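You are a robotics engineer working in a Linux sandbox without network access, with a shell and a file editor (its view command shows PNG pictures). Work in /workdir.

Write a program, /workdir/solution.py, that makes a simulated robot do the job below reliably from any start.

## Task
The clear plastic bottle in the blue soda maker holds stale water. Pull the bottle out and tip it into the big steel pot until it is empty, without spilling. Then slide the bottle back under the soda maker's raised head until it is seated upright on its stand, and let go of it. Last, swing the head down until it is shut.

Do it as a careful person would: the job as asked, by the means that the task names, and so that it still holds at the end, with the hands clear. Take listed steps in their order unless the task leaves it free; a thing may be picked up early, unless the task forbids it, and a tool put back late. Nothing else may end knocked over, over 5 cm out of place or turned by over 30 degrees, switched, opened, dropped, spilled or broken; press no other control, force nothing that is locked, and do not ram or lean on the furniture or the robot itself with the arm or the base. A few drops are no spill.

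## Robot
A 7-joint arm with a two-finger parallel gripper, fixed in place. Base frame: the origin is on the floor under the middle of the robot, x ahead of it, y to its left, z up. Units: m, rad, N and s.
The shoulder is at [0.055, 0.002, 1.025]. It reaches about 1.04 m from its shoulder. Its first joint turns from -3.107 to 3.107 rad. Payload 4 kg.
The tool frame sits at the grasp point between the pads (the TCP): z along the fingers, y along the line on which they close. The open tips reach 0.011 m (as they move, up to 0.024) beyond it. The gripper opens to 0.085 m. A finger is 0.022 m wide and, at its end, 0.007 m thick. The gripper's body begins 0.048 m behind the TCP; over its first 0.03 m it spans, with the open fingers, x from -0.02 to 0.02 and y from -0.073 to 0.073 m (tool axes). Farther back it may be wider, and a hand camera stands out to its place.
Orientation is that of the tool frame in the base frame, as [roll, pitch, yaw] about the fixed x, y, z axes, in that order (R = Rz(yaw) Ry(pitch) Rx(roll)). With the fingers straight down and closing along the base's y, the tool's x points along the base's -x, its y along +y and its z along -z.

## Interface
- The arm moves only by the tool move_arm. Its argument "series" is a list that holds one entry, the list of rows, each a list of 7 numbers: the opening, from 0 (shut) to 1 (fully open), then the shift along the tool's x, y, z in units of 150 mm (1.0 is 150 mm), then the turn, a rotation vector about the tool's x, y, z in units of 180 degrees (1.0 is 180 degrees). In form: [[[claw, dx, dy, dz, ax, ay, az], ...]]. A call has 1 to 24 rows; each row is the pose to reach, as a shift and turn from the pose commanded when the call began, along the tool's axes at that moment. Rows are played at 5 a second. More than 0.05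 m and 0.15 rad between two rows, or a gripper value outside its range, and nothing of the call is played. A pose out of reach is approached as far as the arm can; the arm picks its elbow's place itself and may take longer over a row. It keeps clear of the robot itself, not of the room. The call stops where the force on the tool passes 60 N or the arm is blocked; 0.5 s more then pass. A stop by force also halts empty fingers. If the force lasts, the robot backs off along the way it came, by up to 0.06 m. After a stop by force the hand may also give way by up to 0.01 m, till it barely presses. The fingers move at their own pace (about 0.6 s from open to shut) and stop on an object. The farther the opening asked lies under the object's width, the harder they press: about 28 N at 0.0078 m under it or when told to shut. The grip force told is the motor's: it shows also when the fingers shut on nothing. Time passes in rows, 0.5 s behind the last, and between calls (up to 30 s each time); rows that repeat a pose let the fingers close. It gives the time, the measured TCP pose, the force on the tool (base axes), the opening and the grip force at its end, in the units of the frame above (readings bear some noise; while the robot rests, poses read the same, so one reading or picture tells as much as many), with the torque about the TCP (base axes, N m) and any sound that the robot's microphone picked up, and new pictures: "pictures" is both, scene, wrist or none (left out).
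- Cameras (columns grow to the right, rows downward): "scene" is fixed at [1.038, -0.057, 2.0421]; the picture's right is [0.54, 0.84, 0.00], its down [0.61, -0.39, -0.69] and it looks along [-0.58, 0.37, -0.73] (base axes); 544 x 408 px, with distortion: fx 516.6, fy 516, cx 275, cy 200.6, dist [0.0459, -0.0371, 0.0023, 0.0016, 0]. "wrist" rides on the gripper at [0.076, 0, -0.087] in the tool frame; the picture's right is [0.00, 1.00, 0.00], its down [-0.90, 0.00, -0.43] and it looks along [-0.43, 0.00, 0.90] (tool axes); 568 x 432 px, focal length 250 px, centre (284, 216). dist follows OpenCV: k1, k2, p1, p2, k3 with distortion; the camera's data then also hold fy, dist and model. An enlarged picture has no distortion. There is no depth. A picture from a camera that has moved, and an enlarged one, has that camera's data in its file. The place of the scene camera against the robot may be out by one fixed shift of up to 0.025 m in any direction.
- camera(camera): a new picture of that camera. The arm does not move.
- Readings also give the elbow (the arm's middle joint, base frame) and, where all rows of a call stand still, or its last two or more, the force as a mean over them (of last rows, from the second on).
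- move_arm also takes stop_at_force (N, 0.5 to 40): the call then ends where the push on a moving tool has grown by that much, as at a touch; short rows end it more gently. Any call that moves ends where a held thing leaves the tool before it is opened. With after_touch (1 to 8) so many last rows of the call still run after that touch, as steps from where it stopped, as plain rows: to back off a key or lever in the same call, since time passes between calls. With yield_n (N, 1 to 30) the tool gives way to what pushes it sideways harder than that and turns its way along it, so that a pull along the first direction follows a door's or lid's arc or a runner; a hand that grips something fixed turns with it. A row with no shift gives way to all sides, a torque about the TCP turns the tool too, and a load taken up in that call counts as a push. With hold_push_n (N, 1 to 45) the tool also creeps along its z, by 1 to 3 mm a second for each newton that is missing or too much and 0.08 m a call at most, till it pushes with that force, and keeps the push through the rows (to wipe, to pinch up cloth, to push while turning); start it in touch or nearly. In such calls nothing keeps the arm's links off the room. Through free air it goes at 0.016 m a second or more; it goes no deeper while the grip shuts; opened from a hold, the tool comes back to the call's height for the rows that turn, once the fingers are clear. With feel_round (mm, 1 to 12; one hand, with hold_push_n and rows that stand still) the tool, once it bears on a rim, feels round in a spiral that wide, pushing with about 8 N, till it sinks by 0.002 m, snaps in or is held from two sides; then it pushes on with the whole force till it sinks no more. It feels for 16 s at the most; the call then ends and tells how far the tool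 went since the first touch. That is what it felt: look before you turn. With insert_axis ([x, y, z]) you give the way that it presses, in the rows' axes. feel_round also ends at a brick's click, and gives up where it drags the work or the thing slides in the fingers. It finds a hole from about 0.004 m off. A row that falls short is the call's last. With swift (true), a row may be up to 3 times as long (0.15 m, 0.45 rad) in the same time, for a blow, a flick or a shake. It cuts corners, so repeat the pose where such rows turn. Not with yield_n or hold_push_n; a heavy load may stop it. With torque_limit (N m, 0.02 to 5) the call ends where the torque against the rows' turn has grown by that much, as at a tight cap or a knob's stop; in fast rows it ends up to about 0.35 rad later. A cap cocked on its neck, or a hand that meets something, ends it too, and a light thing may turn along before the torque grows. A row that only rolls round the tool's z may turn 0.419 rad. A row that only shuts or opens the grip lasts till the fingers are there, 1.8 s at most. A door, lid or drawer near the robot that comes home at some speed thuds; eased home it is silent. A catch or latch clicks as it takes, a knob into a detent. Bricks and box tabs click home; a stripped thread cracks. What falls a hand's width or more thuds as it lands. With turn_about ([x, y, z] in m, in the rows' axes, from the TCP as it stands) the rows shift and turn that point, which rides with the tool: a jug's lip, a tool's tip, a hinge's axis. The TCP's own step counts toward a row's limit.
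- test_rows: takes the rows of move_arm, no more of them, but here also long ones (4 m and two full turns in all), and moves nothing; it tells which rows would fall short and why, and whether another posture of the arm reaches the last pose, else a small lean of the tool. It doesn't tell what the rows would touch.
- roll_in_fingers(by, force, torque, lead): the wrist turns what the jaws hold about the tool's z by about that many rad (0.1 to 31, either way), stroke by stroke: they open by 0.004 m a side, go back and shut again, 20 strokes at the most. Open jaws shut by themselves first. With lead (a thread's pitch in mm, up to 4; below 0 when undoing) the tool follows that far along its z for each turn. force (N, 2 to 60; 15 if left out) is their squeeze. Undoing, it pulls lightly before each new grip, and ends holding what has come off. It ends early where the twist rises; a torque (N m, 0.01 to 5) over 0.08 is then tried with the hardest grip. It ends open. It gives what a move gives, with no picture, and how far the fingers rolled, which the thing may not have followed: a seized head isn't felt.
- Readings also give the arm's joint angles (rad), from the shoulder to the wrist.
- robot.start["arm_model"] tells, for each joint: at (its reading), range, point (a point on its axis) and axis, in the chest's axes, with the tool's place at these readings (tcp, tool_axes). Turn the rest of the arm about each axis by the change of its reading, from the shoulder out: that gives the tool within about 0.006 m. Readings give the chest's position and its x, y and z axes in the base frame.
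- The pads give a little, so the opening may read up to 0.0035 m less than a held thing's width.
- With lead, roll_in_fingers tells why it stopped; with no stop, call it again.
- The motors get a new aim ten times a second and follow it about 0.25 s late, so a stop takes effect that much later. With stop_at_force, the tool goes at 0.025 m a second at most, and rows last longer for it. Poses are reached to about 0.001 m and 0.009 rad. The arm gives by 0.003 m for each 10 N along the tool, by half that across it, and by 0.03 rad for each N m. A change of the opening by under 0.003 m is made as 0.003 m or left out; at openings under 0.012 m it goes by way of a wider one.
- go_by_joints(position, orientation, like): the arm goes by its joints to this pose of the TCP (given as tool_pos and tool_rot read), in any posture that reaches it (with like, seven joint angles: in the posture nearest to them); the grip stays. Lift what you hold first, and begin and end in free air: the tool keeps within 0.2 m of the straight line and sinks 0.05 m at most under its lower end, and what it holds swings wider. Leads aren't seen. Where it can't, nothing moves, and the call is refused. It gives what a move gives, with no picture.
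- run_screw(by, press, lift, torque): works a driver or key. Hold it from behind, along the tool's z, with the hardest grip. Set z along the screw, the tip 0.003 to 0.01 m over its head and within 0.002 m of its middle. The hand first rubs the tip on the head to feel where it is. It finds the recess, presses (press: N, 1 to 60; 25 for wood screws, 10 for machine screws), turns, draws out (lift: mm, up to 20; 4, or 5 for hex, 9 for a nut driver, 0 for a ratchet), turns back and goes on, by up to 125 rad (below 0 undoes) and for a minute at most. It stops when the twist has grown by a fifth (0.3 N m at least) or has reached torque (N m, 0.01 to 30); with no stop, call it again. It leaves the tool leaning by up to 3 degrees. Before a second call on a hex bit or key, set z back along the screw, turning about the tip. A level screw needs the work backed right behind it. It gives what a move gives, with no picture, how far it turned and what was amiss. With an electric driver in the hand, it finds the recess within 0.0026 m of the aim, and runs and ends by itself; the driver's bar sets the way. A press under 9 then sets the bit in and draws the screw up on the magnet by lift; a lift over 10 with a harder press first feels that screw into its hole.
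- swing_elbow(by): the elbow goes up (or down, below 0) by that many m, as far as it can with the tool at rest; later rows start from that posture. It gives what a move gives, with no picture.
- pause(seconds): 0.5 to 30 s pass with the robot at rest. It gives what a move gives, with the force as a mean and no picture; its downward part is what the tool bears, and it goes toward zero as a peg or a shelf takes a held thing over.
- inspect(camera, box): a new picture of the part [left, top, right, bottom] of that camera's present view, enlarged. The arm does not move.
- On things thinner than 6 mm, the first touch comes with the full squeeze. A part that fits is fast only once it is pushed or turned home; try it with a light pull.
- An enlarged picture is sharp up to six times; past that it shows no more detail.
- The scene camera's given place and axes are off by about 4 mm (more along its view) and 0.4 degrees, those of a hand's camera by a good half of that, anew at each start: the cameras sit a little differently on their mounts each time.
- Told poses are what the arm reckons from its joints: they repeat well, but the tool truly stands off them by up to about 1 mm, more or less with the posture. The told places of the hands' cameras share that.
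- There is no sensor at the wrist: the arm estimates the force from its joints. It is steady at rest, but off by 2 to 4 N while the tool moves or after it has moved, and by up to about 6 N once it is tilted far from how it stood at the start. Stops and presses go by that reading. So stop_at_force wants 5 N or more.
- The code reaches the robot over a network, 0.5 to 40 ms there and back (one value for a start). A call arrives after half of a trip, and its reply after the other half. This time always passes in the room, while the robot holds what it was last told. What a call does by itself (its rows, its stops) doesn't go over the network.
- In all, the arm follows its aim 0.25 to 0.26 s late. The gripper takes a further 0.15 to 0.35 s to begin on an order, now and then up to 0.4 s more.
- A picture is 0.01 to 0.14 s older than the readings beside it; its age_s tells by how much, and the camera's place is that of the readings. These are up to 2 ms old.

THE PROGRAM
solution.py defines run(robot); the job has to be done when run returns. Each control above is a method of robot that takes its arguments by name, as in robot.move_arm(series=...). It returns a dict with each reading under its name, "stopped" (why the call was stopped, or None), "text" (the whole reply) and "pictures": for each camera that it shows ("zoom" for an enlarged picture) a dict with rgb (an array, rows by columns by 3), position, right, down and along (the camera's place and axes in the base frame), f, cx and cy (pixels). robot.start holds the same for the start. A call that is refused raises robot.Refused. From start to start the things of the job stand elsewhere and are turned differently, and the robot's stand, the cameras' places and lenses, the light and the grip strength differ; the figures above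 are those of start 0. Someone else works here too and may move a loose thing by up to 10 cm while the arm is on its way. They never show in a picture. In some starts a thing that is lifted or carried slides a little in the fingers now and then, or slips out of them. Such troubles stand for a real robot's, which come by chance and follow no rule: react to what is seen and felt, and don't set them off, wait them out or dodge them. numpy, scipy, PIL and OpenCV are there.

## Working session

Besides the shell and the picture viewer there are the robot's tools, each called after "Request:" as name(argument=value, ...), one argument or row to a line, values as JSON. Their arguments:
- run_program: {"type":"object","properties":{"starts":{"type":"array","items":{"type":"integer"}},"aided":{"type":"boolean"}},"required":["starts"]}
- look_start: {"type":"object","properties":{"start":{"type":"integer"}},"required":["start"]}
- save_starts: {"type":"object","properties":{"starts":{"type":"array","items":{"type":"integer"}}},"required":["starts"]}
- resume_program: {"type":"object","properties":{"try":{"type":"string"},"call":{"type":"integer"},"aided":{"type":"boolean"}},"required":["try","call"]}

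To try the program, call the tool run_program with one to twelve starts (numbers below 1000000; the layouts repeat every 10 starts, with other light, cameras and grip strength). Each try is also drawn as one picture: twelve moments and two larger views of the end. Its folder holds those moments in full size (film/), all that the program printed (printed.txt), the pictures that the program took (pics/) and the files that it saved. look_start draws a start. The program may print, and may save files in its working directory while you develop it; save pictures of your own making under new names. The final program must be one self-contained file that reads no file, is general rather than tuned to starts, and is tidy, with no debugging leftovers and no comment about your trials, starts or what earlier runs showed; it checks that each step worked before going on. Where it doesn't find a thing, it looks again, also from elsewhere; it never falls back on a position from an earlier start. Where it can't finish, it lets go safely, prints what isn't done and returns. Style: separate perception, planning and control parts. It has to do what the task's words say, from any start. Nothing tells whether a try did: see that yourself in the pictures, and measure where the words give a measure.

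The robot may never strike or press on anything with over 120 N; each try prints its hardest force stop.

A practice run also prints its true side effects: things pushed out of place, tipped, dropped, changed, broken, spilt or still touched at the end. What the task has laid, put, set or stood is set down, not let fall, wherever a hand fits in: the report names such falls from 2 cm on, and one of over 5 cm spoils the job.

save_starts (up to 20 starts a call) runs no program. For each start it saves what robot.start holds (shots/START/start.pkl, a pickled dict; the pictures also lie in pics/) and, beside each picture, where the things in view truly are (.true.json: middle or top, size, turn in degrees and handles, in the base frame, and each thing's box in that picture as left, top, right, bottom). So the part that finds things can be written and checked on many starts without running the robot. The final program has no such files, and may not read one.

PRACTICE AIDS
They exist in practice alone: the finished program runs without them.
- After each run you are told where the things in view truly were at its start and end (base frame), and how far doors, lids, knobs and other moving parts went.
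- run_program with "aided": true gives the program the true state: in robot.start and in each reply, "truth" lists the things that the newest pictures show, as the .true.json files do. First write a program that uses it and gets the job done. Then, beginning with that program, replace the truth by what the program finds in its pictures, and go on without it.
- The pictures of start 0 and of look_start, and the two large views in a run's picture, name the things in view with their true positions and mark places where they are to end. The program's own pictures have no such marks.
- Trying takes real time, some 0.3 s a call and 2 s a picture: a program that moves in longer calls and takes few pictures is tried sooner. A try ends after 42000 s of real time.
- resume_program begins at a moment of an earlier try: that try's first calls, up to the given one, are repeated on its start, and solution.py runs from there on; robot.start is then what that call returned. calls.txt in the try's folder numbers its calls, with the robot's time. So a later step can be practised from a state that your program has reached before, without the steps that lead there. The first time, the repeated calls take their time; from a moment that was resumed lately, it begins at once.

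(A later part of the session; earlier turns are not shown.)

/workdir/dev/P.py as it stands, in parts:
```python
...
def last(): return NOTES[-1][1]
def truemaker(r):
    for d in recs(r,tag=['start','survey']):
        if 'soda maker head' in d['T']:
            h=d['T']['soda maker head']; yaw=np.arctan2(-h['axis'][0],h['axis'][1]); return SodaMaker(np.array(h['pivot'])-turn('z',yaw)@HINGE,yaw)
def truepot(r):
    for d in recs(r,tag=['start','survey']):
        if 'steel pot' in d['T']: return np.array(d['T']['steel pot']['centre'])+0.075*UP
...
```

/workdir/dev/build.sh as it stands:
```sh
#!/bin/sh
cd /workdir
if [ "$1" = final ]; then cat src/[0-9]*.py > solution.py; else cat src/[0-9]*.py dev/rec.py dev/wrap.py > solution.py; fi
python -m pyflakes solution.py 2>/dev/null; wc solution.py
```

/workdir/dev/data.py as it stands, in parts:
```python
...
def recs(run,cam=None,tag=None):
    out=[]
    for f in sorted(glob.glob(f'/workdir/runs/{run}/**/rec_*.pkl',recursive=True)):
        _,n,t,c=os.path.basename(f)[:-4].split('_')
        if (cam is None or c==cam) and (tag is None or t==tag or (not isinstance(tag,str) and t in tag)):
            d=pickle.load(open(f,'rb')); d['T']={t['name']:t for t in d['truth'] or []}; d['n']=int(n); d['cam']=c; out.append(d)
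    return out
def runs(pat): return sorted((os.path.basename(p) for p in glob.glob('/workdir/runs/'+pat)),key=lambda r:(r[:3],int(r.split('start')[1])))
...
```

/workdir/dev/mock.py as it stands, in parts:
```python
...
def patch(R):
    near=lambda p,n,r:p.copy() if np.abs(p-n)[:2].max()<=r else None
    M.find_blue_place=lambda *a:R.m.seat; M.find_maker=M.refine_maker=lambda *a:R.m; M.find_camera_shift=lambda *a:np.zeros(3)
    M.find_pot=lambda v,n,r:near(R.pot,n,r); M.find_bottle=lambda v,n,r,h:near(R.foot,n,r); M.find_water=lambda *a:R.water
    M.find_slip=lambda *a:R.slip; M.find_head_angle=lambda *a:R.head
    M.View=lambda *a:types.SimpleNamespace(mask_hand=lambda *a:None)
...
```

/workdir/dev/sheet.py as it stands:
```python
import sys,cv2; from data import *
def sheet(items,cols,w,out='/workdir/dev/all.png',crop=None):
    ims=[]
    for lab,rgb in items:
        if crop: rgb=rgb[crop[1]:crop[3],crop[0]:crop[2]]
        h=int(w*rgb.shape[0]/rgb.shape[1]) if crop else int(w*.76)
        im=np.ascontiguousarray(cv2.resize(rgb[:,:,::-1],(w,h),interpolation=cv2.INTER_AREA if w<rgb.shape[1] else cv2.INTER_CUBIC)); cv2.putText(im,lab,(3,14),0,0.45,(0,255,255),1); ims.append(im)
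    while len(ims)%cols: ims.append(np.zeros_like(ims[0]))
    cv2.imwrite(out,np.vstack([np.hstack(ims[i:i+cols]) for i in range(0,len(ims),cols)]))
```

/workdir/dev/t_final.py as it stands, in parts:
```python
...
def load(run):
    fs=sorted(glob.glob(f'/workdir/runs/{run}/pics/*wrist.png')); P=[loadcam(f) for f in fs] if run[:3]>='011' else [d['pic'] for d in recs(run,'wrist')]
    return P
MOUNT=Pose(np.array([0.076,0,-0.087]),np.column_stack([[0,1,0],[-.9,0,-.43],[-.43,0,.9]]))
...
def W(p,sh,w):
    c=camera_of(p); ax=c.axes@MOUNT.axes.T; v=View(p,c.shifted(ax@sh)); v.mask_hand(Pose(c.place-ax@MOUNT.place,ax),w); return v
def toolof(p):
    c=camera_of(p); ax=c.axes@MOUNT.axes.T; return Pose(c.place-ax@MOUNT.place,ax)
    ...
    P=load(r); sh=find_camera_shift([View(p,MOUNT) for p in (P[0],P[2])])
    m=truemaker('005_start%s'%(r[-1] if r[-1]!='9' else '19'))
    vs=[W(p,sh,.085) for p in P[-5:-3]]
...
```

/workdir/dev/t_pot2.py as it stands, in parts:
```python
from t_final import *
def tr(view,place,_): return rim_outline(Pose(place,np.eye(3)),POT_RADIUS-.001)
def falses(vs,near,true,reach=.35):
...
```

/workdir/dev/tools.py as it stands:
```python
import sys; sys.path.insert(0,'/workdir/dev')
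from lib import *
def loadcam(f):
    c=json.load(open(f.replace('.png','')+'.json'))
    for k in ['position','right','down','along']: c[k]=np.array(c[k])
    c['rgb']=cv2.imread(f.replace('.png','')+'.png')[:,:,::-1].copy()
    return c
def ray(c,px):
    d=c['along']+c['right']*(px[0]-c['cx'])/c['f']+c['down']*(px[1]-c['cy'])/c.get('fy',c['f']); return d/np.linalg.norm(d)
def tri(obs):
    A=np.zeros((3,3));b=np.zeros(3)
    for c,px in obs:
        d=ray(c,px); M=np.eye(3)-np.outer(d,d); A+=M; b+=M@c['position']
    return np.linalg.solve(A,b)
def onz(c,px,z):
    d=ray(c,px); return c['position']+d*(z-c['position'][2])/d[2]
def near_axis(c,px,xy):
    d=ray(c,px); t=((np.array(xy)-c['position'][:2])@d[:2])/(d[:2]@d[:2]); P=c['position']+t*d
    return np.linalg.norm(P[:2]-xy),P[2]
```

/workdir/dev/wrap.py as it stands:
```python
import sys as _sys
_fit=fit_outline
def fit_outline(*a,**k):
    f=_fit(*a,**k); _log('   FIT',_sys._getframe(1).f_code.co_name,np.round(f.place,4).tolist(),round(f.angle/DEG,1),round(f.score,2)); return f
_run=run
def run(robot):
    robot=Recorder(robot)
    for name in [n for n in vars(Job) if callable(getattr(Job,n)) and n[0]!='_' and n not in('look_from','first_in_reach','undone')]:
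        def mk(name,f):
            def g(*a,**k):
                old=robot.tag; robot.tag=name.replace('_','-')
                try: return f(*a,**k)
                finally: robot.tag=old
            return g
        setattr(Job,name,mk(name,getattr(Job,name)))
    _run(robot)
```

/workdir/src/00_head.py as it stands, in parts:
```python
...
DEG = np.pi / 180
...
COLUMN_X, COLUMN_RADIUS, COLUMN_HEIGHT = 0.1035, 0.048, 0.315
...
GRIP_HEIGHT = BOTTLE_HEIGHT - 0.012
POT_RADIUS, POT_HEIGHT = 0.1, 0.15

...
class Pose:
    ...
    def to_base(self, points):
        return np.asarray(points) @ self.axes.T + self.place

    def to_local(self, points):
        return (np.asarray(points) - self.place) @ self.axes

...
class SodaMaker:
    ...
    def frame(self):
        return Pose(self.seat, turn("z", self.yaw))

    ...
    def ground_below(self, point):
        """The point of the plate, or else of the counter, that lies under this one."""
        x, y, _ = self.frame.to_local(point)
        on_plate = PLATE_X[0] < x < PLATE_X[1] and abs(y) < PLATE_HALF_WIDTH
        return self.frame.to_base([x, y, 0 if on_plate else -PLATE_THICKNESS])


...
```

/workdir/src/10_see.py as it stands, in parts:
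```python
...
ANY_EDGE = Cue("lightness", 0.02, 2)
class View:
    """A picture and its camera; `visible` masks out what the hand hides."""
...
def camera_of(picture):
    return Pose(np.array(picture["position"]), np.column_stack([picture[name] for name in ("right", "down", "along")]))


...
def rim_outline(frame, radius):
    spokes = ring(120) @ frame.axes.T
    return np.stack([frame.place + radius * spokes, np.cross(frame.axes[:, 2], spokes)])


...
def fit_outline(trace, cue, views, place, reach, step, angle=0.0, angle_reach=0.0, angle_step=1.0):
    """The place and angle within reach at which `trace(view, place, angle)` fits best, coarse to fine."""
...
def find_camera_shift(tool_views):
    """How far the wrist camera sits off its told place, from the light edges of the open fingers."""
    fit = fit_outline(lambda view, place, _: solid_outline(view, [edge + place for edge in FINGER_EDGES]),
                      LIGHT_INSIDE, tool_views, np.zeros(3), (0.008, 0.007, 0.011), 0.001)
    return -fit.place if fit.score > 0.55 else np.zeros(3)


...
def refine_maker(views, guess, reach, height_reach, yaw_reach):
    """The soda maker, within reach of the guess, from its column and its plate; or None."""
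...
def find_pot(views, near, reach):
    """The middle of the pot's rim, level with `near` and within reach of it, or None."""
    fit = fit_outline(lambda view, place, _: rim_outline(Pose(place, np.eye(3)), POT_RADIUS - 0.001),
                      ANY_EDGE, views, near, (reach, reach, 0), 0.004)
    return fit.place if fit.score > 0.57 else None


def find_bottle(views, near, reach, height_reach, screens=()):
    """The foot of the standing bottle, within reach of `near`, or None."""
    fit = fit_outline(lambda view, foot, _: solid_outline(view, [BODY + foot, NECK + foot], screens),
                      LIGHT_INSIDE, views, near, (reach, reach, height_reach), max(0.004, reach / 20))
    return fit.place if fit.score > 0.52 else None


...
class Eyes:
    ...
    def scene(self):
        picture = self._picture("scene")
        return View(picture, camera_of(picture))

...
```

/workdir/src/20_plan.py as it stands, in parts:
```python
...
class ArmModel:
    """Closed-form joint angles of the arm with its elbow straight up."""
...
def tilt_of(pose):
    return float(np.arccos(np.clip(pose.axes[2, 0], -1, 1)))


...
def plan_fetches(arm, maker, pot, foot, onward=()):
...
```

```bash
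cd /workdir/dev; cat > t_pot3.py <<'E'
from t_final import *
import pickle
part=int(sys.argv[1]); out={}
for r in [r for r in runs('0*') if r[:3]>='007' and r[:3]!='010'][part::2]:
    P=load(r); sh=find_camera_shift([View(p,MOUNT) for p in (P[0],P[2])]); ref='005_start%s'%(r[-1] if r[-1]!='9' else '19')
    m=truemaker(ref); vs=[W(p,sh,.085) for p in P[3:5]]
    k=refine_maker(vs,m,.045,.045,15*DEG); f=find_bottle(vs,k.seat,.05,.03); k=refine_maker(vs,replace(k,seat=np.r_[k.seat[:2],f[2]]),.009,0,3*DEG)
    near=k.frame.to_base([-.2,0,.135]); find_pot(vs,near,.35); p=last().place
    tip=[q for q in P[5:] if abs(toolof(q).axes[2,2])<.1 and tilt_of(toolof(q))>.5][:2]
    sc=[loadcam(f) for f in sorted(glob.glob(f'/workdir/runs/{r}/pics/*scene.png'))] if r[:3]>='011' else [d['pic'] for d in recs(r,'scene')]
    out[r]=dict(sh=sh,near=near,pot=p,true=truepot(ref),survey=P[3:5],tip=tip,scene=sc[3:])
pickle.dump(out,open(f'pots{part}.pkl','wb'))
E
(python t_pot3.py 0 & python t_pot3.py 1; wait)
cat > t_pot4.py <<'E'
from t_final import *
import pickle
D={**pickle.load(open('pots0.pkl','rb')),**pickle.load(open('pots1.pkl','rb'))}
res={}
for r,d in D.items():
    sets=dict(survey=[W(p,d['sh'],.085) for p in d['survey']],tip=[W(p,d['sh'],.038) for p in d['tip']],scene0=[View(p,camera_of(p)) for p in d['scene'][:1]],scene1=[View(p,camera_of(p)) for p in d['scene'][2:3]])
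    for k,vs in sets.items():
        if vs:
            for rad in (.095,.096,.097,.098,.099,.1,.101):
                f=fit_outline(lambda v,p,_:rim_outline(Pose(p,np.eye(3)),rad),ANY_EDGE,vs,d['pot']+[.001,.002,0],(.04,.04,0),.004)
                res.setdefault((k,rad),[]).append((f.score,np.linalg.norm((f.place-d['pot'])[:2])*1e3,np.linalg.norm((f.place-d['true'])[:2])*1e3))
for k,v in res.items():
    v=np.array(v); print(k,len(v),'score low',np.sort(v[:,0])[:4]*100,'mean %.2f'%v[:,0].mean(),'off survey mean %.1f max %.1f'%(v[:,1].mean(),v[:,1].max()),'off true med %.1f'%np.median(v[:,2]))
E
timeout 400 python t_pot4.py
```

```text
('survey', 0.095) 36 score low [59.9896 63.1848 63.4162 65.2712] mean 0.73 off survey mean 2.7 max 5.1 off true med 2.1
('survey', 0.096) 36 score low [65.1248 70.5622 71.6841 71.875 ] mean 0.77 off survey mean 2.5 max 4.3 off true med 1.9
('survey', 0.097) 36 score low [69.1578 69.178  70.5844 71.1056] mean 0.77 off survey mean 2.4 max 4.6 off true med 2.6
('survey', 0.098) 36 score low [64.6531 66.5422 69.0844 71.0503] mean 0.76 off survey mean 1.8 max 5.0 off true med 2.5
('survey', 0.099) 36 score low [58.2524 63.3965 66.4704 67.9074] mean 0.75 off survey mean 0.3 max 5.8 off true med 2.0
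('survey', 0.1) 36 score low [55.9573 60.0219 61.3305 61.8808] mean 0.71 off survey mean 1.6 max 4.9 off true med 1.5
('survey', 0.101) 36 score low [52.7784 53.7941 54.8529 56.7086] mean 0.66 off survey mean 3.6 max 7.3 off true med 4.4
('tip', 0.095) 36 score low [73.0057 73.0201 73.2437 73.4832] mean 0.78 off survey mean 2.6 max 7.9 off true med 1.9
('tip', 0.096) 36 score low [72.24   72.2506 73.0224 73.3119] mean 0.78 off survey mean 2.4 max 7.2 off true med 2.2
('tip', 0.097) 36 score low [71.7865 72.0919 72.5428 73.1859] mean 0.78 off survey mean 2.5 max 7.2 off true med 2.3
('tip', 0.098) 36 score low [71.6373 71.9841 72.4565 73.1101] mean 0.78 off survey mean 3.0 max 8.1 off true med 3.3
('tip', 0.099) 36 score low [71.2715 71.3696 72.2478 72.5904] mean 0.77 off survey mean 3.7 max 8.9 off true med 4.4
('tip', 0.1) 36 score low [70.9428 71.6347 71.7925 72.2985] mean 0.77 off survey mean 4.8 max 10.1 off true med 5.4
('tip', 0.101) 36 score low [70.7832 71.4852 71.7219 71.8499] mean 0.77 off survey mean 5.7 max 11.0 off true med 6.4
('scene0', 0.095) 36 score low [36.3966 41.3992 42.0438 44.3032] mean 0.56 off survey mean 11.6 max 27.6 off true med 11.2
('scene0', 0.096) 36 score low [40.2442 41.5591 45.4544 46.509 ] mean 0.60 off survey mean 11.3 max 27.4 off true med 11.1
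('scene0', 0.097) 36 score low [42.6429 45.2849 45.9489 49.2068] mean 0.63 off survey mean 11.5 max 26.2 off true med 10.4
('scene0', 0.098) 36 score low [41.9288 42.3101 47.8223 51.1123] mean 0.64 off survey mean 11.6 max 21.9 off true med 10.8
('scene0', 0.099) 36 score low [42.6897 42.6967 47.228  50.5883] mean 0.65 off survey mean 11.3 max 22.3 off true med 10.8
('scene0', 0.1) 36 score low [42.2435 43.9545 46.3076 48.7647] mean 0.65 off survey mean 11.2 max 23.0 off true med 10.2
('scene0', 0.101) 36 score low [40.7593 42.5798 43.756  44.1251] mean 0.63 off survey mean 11.4 max 24.4 off true med 10.1
('scene1', 0.095) 30 score low [28.5454 29.2572 31.8695 38.8571] mean 0.59 off survey mean 13.3 max 56.3 off true med 11.4
('scene1', 0.096) 30 score low [32.3073 32.7422 33.0289 36.4276] mean 0.66 off survey mean 13.0 max 55.5 off true med 11.4
('scene1', 0.097) 30 score low [32.7054 34.3332 34.3942 34.6246] mean 0.71 off survey mean 13.1 max 54.6 off true med 11.2
('scene1', 0.098) 30 score low [30.4448 34.7012 35.1188 35.1436] mean 0.72 off survey mean 12.9 max 54.3 off true med 11.4
('scene1', 0.099) 30 score low [29.8307 33.545  34.9269 35.4299] mean 0.72 off survey mean 12.8 max 54.6 off true med 11.1
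('scene1', 0.1) 30 score low [22.506  31.6539 35.5985 36.02  ] mean 0.71 off survey mean 11.0 max 23.0 off true med 10.3
('scene1', 0.101) 30 score low [22.9302 32.2846 35.1141 35.7685] mean 0.69 off survey mean 11.2 max 24.1 off true med 10.3
```

```bash
cd /workdir; sed -i 's/^POT_RADIUS, POT_HEIGHT = 0.1, 0.15/POT_RADIUS, POT_HEIGHT, POT_WALL = 0.1, 0.15, 0.003/' src/00_head.py; sed -i 's/POT_RADIUS - 0.001)/POT_RADIUS - POT_WALL)/' src/10_see.py; grep -n POT_WALL src/*; cd dev; sed -i 's/POT_RADIUS-.001/POT_RADIUS-.003/' t_pot2.py; (timeout 400 python t_pot2.py 0 > a.txt & timeout 400 python t_pot2.py 1 > b.txt; wait); cat a.txt b.txt | sort -k3 | head -5; echo; cat a.txt b.txt | sort -k19 | tail -8; rm a.txt b.txt
```

```text
src/00_head.py:36:POT_RADIUS, POT_HEIGHT, POT_WALL = 0.1, 0.15, 0.003
src/10_see.py:201:    fit = fit_outline(lambda view, place, _: rim_outline(Pose(place, np.eye(3)), POT_RADIUS - POT_WALL),
011_start211   true 0.69  freez 0.70 dz +2 z 1.0534 | coarse true 0.64 false 0.41 | false fine 0.44 at 0.20
011_start988   true 0.69  freez 0.72 dz -5 z 1.0505 | coarse true 0.60 false 0.37 | false fine 0.42 at 0.19
007_start18    true 0.71  freez 0.73 dz -4 z 1.0495 | coarse true 0.64 false 0.41 | false fine 0.44 at 0.19
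007_start21    true 0.71  freez 0.75 dz -7 z 1.0525 | coarse true 0.65 false 0.44 | false fine 0.47 at 0.20
011_start2342  true 0.73  freez 0.74 dz +4 z 1.0521 | coarse true 0.66 false 0.29 | false fine 0.31 at 0.06

009_start36    true 0.79  freez 0.81 dz -3 z 1.0510 | coarse true 0.72 false 0.35 | false fine 0.43 at 0.03
009_start46    true 0.77  freez 0.79 dz -7 z 1.0515 | coarse true 0.70 false 0.38 | false fine 0.43 at 0.03
007_start18    true 0.71  freez 0.73 dz -4 z 1.0495 | coarse true 0.64 false 0.41 | false fine 0.44 at 0.19
011_start211   true 0.69  freez 0.70 dz +2 z 1.0534 | coarse true 0.64 false 0.41 | false fine 0.44 at 0.20
008_start26    true 0.80  freez 0.81 dz -3 z 1.0499 | coarse true 0.72 false 0.37 | false fine 0.45 at 0.23
007_start21    true 0.71  freez 0.75 dz -7 z 1.0525 | coarse true 0.65 false 0.44 | false fine 0.47 at 0.20
011_start766   true 0.74  freez 0.78 dz -8 z 1.0527 | coarse true 0.69 false 0.41 | false fine 0.48 at 0.03
008_start31    true 0.77  freez 0.77 dz -0 z 1.0489 | coarse true 0.66 false 0.42 | false fine 0.49 at 0.19
```

```bash
cd /workdir/dev; timeout 500 python mock.py 005_start0 2>&1 | grep -v -i -e gimbal -e 'self.reading'
```

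```text
== 005_start0 none
   poured 35.0
   released at [  0.   0. 201.]
Traceback (most recent call last):
  File "/workdir/dev/mock.py", line 58, in <module>
    print('==',run,name); R=Rob(run,EV[name]); patch(R); t=time.time(); M.run(R); print('   calls',R.n,'pics',R.pics,'t %.0f'%R.t,'cpu %.1f'%(time.time()-t),'gap %.3f'%R.gap)
                                                                        ~~~~~^^^
  File "/workdir/solution.py", line 992, in run
  File "/workdir/solution.py", line 728, in do
    self.shut_head()
    ~~~~~~~~~~~~~~^^
  File "/workdir/solution.py", line 956, in shut_head
    foot = find_bottle(self.look_from(self.hand.pose.backed(0.03)), self.foot, 0.03, 0)
                  ^^^^^^^^^^^^^^^^^^^^^^^^^^^^^^^^^^
  File "/workdir/solution.py", line 962, in bottle_is_still_seated
    self.hand.move([swing.ready(angle), swing.at(angle)], 0.012)
               ~~~^^^^^^^^^^^^^^^^^^^^^^^^^^^^^^^^^^^^^^^^^^^^^^
TypeError: patch.<locals>.<lambda>() takes 4 positional arguments but 5 were given
```

```bash
cd /workdir/dev; sed -i 's/M.find_bottle=lambda v,n,r,h:/M.find_bottle=lambda v,n,r,h,s=():/' mock.py; timeout 500 python mock.py 005_start0 2>&1 | grep -v -i -e gimbal -e 'self.reading'; cd ..; dev/build.sh final; cp solution.py dev/final_v2.py; diff dev/final_v1.py solution.py; md5sum solution.py; python -c "import solution"
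```

```text
== 005_start0 none
   poured 35.0
   released at [  0.   0. 201.]
Done.
   calls 34 pics 21 t 84 cpu 2.0 gap 0.022
== 005_start0 slip_lift
The bottle has slipped in the fingers.
   released at [  0.   0. 201.]
   poured 35.0
   released at [  0.   0. 201.]
Done.
   calls 44 pics 28 t 99 cpu 2.5 gap 0.022
== 005_start0 slip_high
The bottle has slipped in the fingers.
   released at [  0.   0. 201.]
Looking again: no clear way is in reach.
Looking again: no clear way is in reach.
Looking again: no clear way is in reach.
Looking again: no clear way is in reach.
Looking again: no clear way is in reach.
Looking again: no clear way is in reach.
Looking again: no clear way is in reach.
Looking again: no clear way is in reach.
Looking again: no clear way is in reach.
Giving up: the bottle did not end up empty on its seat.
Not done: emptying the bottle, seating it, shutting the head.
   calls 65 pics 43 t 111 cpu 5.8 gap 0.024
== 005_start0 slip_pour
   poured 35.0
   released at [  0.   0. 201.]
   released at [  0.   0. 201.]
Done.
   calls 44 pics 28 t 99 cpu 2.4 gap 0.017
== 005_start0 lost
Looking again: the arm was stopped (left).
   poured 35.0
   released at [  0.   0. 201.]
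Done.
   calls 45 pics 28 t 102 cpu 2.4 gap 0.022
== 005_start0 lost_far
   poured 35.0
Looking again: the bottle has left the fingers.
Giving up: the standing bottle and the pot are not both in sight.
Not done: emptying the bottle, seating it, shutting the head.
   calls 28 pics 21 t 66 cpu 1.9 gap 0.024
== 005_start0 pot_early
The pot has been moved.
   poured 35.0
   released at [  0.   0. 201.]
Done.
   calls 36 pics 24 t 87 cpu 2.4 gap 0.022
== 005_start0 pot_late
The pot is not where it was.
   poured 35.0
   released at [  0.   0. 201.]
Done.
   calls 38 pics 24 t 96 cpu 2.7 gap 0.022
== 005_start0 pot_gone
   released at [  0.  -0. 201.]
Looking again: the pot is not under the bottle.
Giving up: the standing bottle and the pot are not both in sight.
Not done: emptying the bottle, seating it, shutting the head.
   calls 30 pics 24 t 65 cpu 1.9 gap 0.024
== 005_start0 bottle_moved
Looking again: the bottle does not stand where it was.
   poured 35.0
   released at [  0.  -0. 201.]
Done.
   calls 41 pics 26 t 97 cpu 2.5 gap 0.022
  997  4749 44247 solution.py
36c36
< POT_RADIUS, POT_HEIGHT = 0.1, 0.15
---
> POT_RADIUS, POT_HEIGHT, POT_WALL = 0.1, 0.15, 0.003
327c327
<     fit = fit_outline(lambda view, place, _: rim_outline(Pose(place, np.eye(3)), POT_RADIUS - 0.001),
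---
>     fit = fit_outline(lambda view, place, _: rim_outline(Pose(place, np.eye(3)), POT_RADIUS - POT_WALL),
332c332
< def find_bottle(views, near, reach, height_reach):
---
> def find_bottle(views, near, reach, height_reach, screens=()):
334c334
<     fit = fit_outline(lambda view, foot, _: solid_outline(view, [BODY + foot, NECK + foot]),
---
>     fit = fit_outline(lambda view, foot, _: solid_outline(view, [BODY + foot, NECK + foot], screens),
956,957c956,965
<         foot = find_bottle(self.look_from(self.hand.pose.backed(0.03)), self.foot, 0.03, 0)
<         self.seated = foot is not None and np.linalg.norm(foot - self.maker.seat) < 1.5 * self.SEATED
---
>         self.seated = self.bottle_is_still_seated(angle)
> 
>     def bottle_is_still_seated(self, head_angle):
>         """Looks as the hand draws back; the lowered sleeve hides the bottle's neck."""
>         sleeve = replace(self.maker, head_angle=head_angle).head_frame.to_base(SLEEVE)
>         for _ in range(self.TRIES):
>             foot = find_bottle(self.look_from(self.hand.pose.backed(0.03)), self.foot, 0.03, 0, [sleeve])
>             if foot is not None:
>                 return np.linalg.norm(foot - self.maker.seat) < 1.5 * self.SEATED
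>         return False
61bb66e7483146f7863b1ea97555e85b  solution.py
```

```bash
cd /workdir/dev; cat > t_map.py <<'E'
from P import *
import pickle
for n in sys.argv[1:]:
    run='005_start'+n; m=truemaker(run); pot=truepot(run); arm=ArmModel(pickle.load(open('/workdir/shots/%s/start.pkl'%n,'rb')))
    print(run,'pot at',m.frame.to_local(pot)*100,' rows x=+4..-8 cm, columns y=+10..-10 cm; # inside column/pot, X no plan')
    for x in np.arange(.04,-.081,-.02):
        row=''
        for y in np.arange(.1,-.101,-.02):
            f=m.ground_below(m.frame.to_base([x,y,0]))
            row+=' #' if np.hypot(x-COLUMN_X,y)<.089 or np.linalg.norm((f-pot)[:2])<.142 else ' .' if plan_fetches(arm,m,pot,f) else ' X'
        print(row,flush=True)
E
(timeout 500 python t_map.py 0 2 5 > a.txt & timeout 500 python t_map.py 1 8 6 > b.txt; wait); cat a.txt b.txt; rm a.txt b.txt
```

```text
005_start0 pot at [-29.5  -6.   13.5]  rows x=+4..-8 cm, columns y=+10..-10 cm; # inside column/pot, X no plan
 . . # # # # # # # . .
 . . . . # # # . . . .
 . . . . . . . . . . .
 . . . . . . . . . . .
 . . . . . . . . . . .
 . . . . . . . . . . .
 . . . . . . . . . . .
005_start2 pot at [-27.5  -4.2  13.5]  rows x=+4..-8 cm, columns y=+10..-10 cm; # inside column/pot, X no plan
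 . . # # # # # # # . .
 . . . . # # # . . . .
 . . . . . . . . . . .
 . . . . . . . . . . .
 . . . . . . . . . . .
 . . . . . . . . . . .
 . . . . . . . . X X .
005_start5 pot at [-23.1  -6.6  13.5]  rows x=+4..-8 cm, columns y=+10..-10 cm; # inside column/pot, X no plan
 . . # # # # # # # . .
 . . . . # # # . . . .
 . . . . . . . . . . .
 . . . . . . . . . . .
 . . . . . . . . . X X
 . . . . . . . . X X X
 . . . . . . . X X X X
005_start1 pot at [-24.   -3.   13.5]  rows x=+4..-8 cm, columns y=+10..-10 cm; # inside column/pot, X no plan
 . . # # # # # # # . .
 . . . . # # # . . . .
 . . . . . . . . . . .
 . . . . . . . . . . .
 . . . . . . . . X . .
 . . . . . . . . X X X
 . . . . . . X X X X X
005_start8 pot at [-24.1  -3.   13.5]  rows x=+4..-8 cm, columns y=+10..-10 cm; # inside column/pot, X no plan
 . . # # # # # # # . .
 . . . . # # # . . . .
 . . . . . . . . . . .
 . . . . . . . . . X X
 . . . . . . . . X X X
 . . . . . . . . X X X
 . . . . . . X X X X X
005_start6 pot at [-25.3  -4.9  13.5]  rows x=+4..-8 cm, columns y=+10..-10 cm; # inside column/pot, X no plan
 . . # # # # # # # . .
 . . . . # # # . . . .
 . . . . . . . . . . .
 . . . . . . . . . . .
 . . . . . . . . . . .
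 . . . . . . . . . X .
 . . . . . . . X X X X
```

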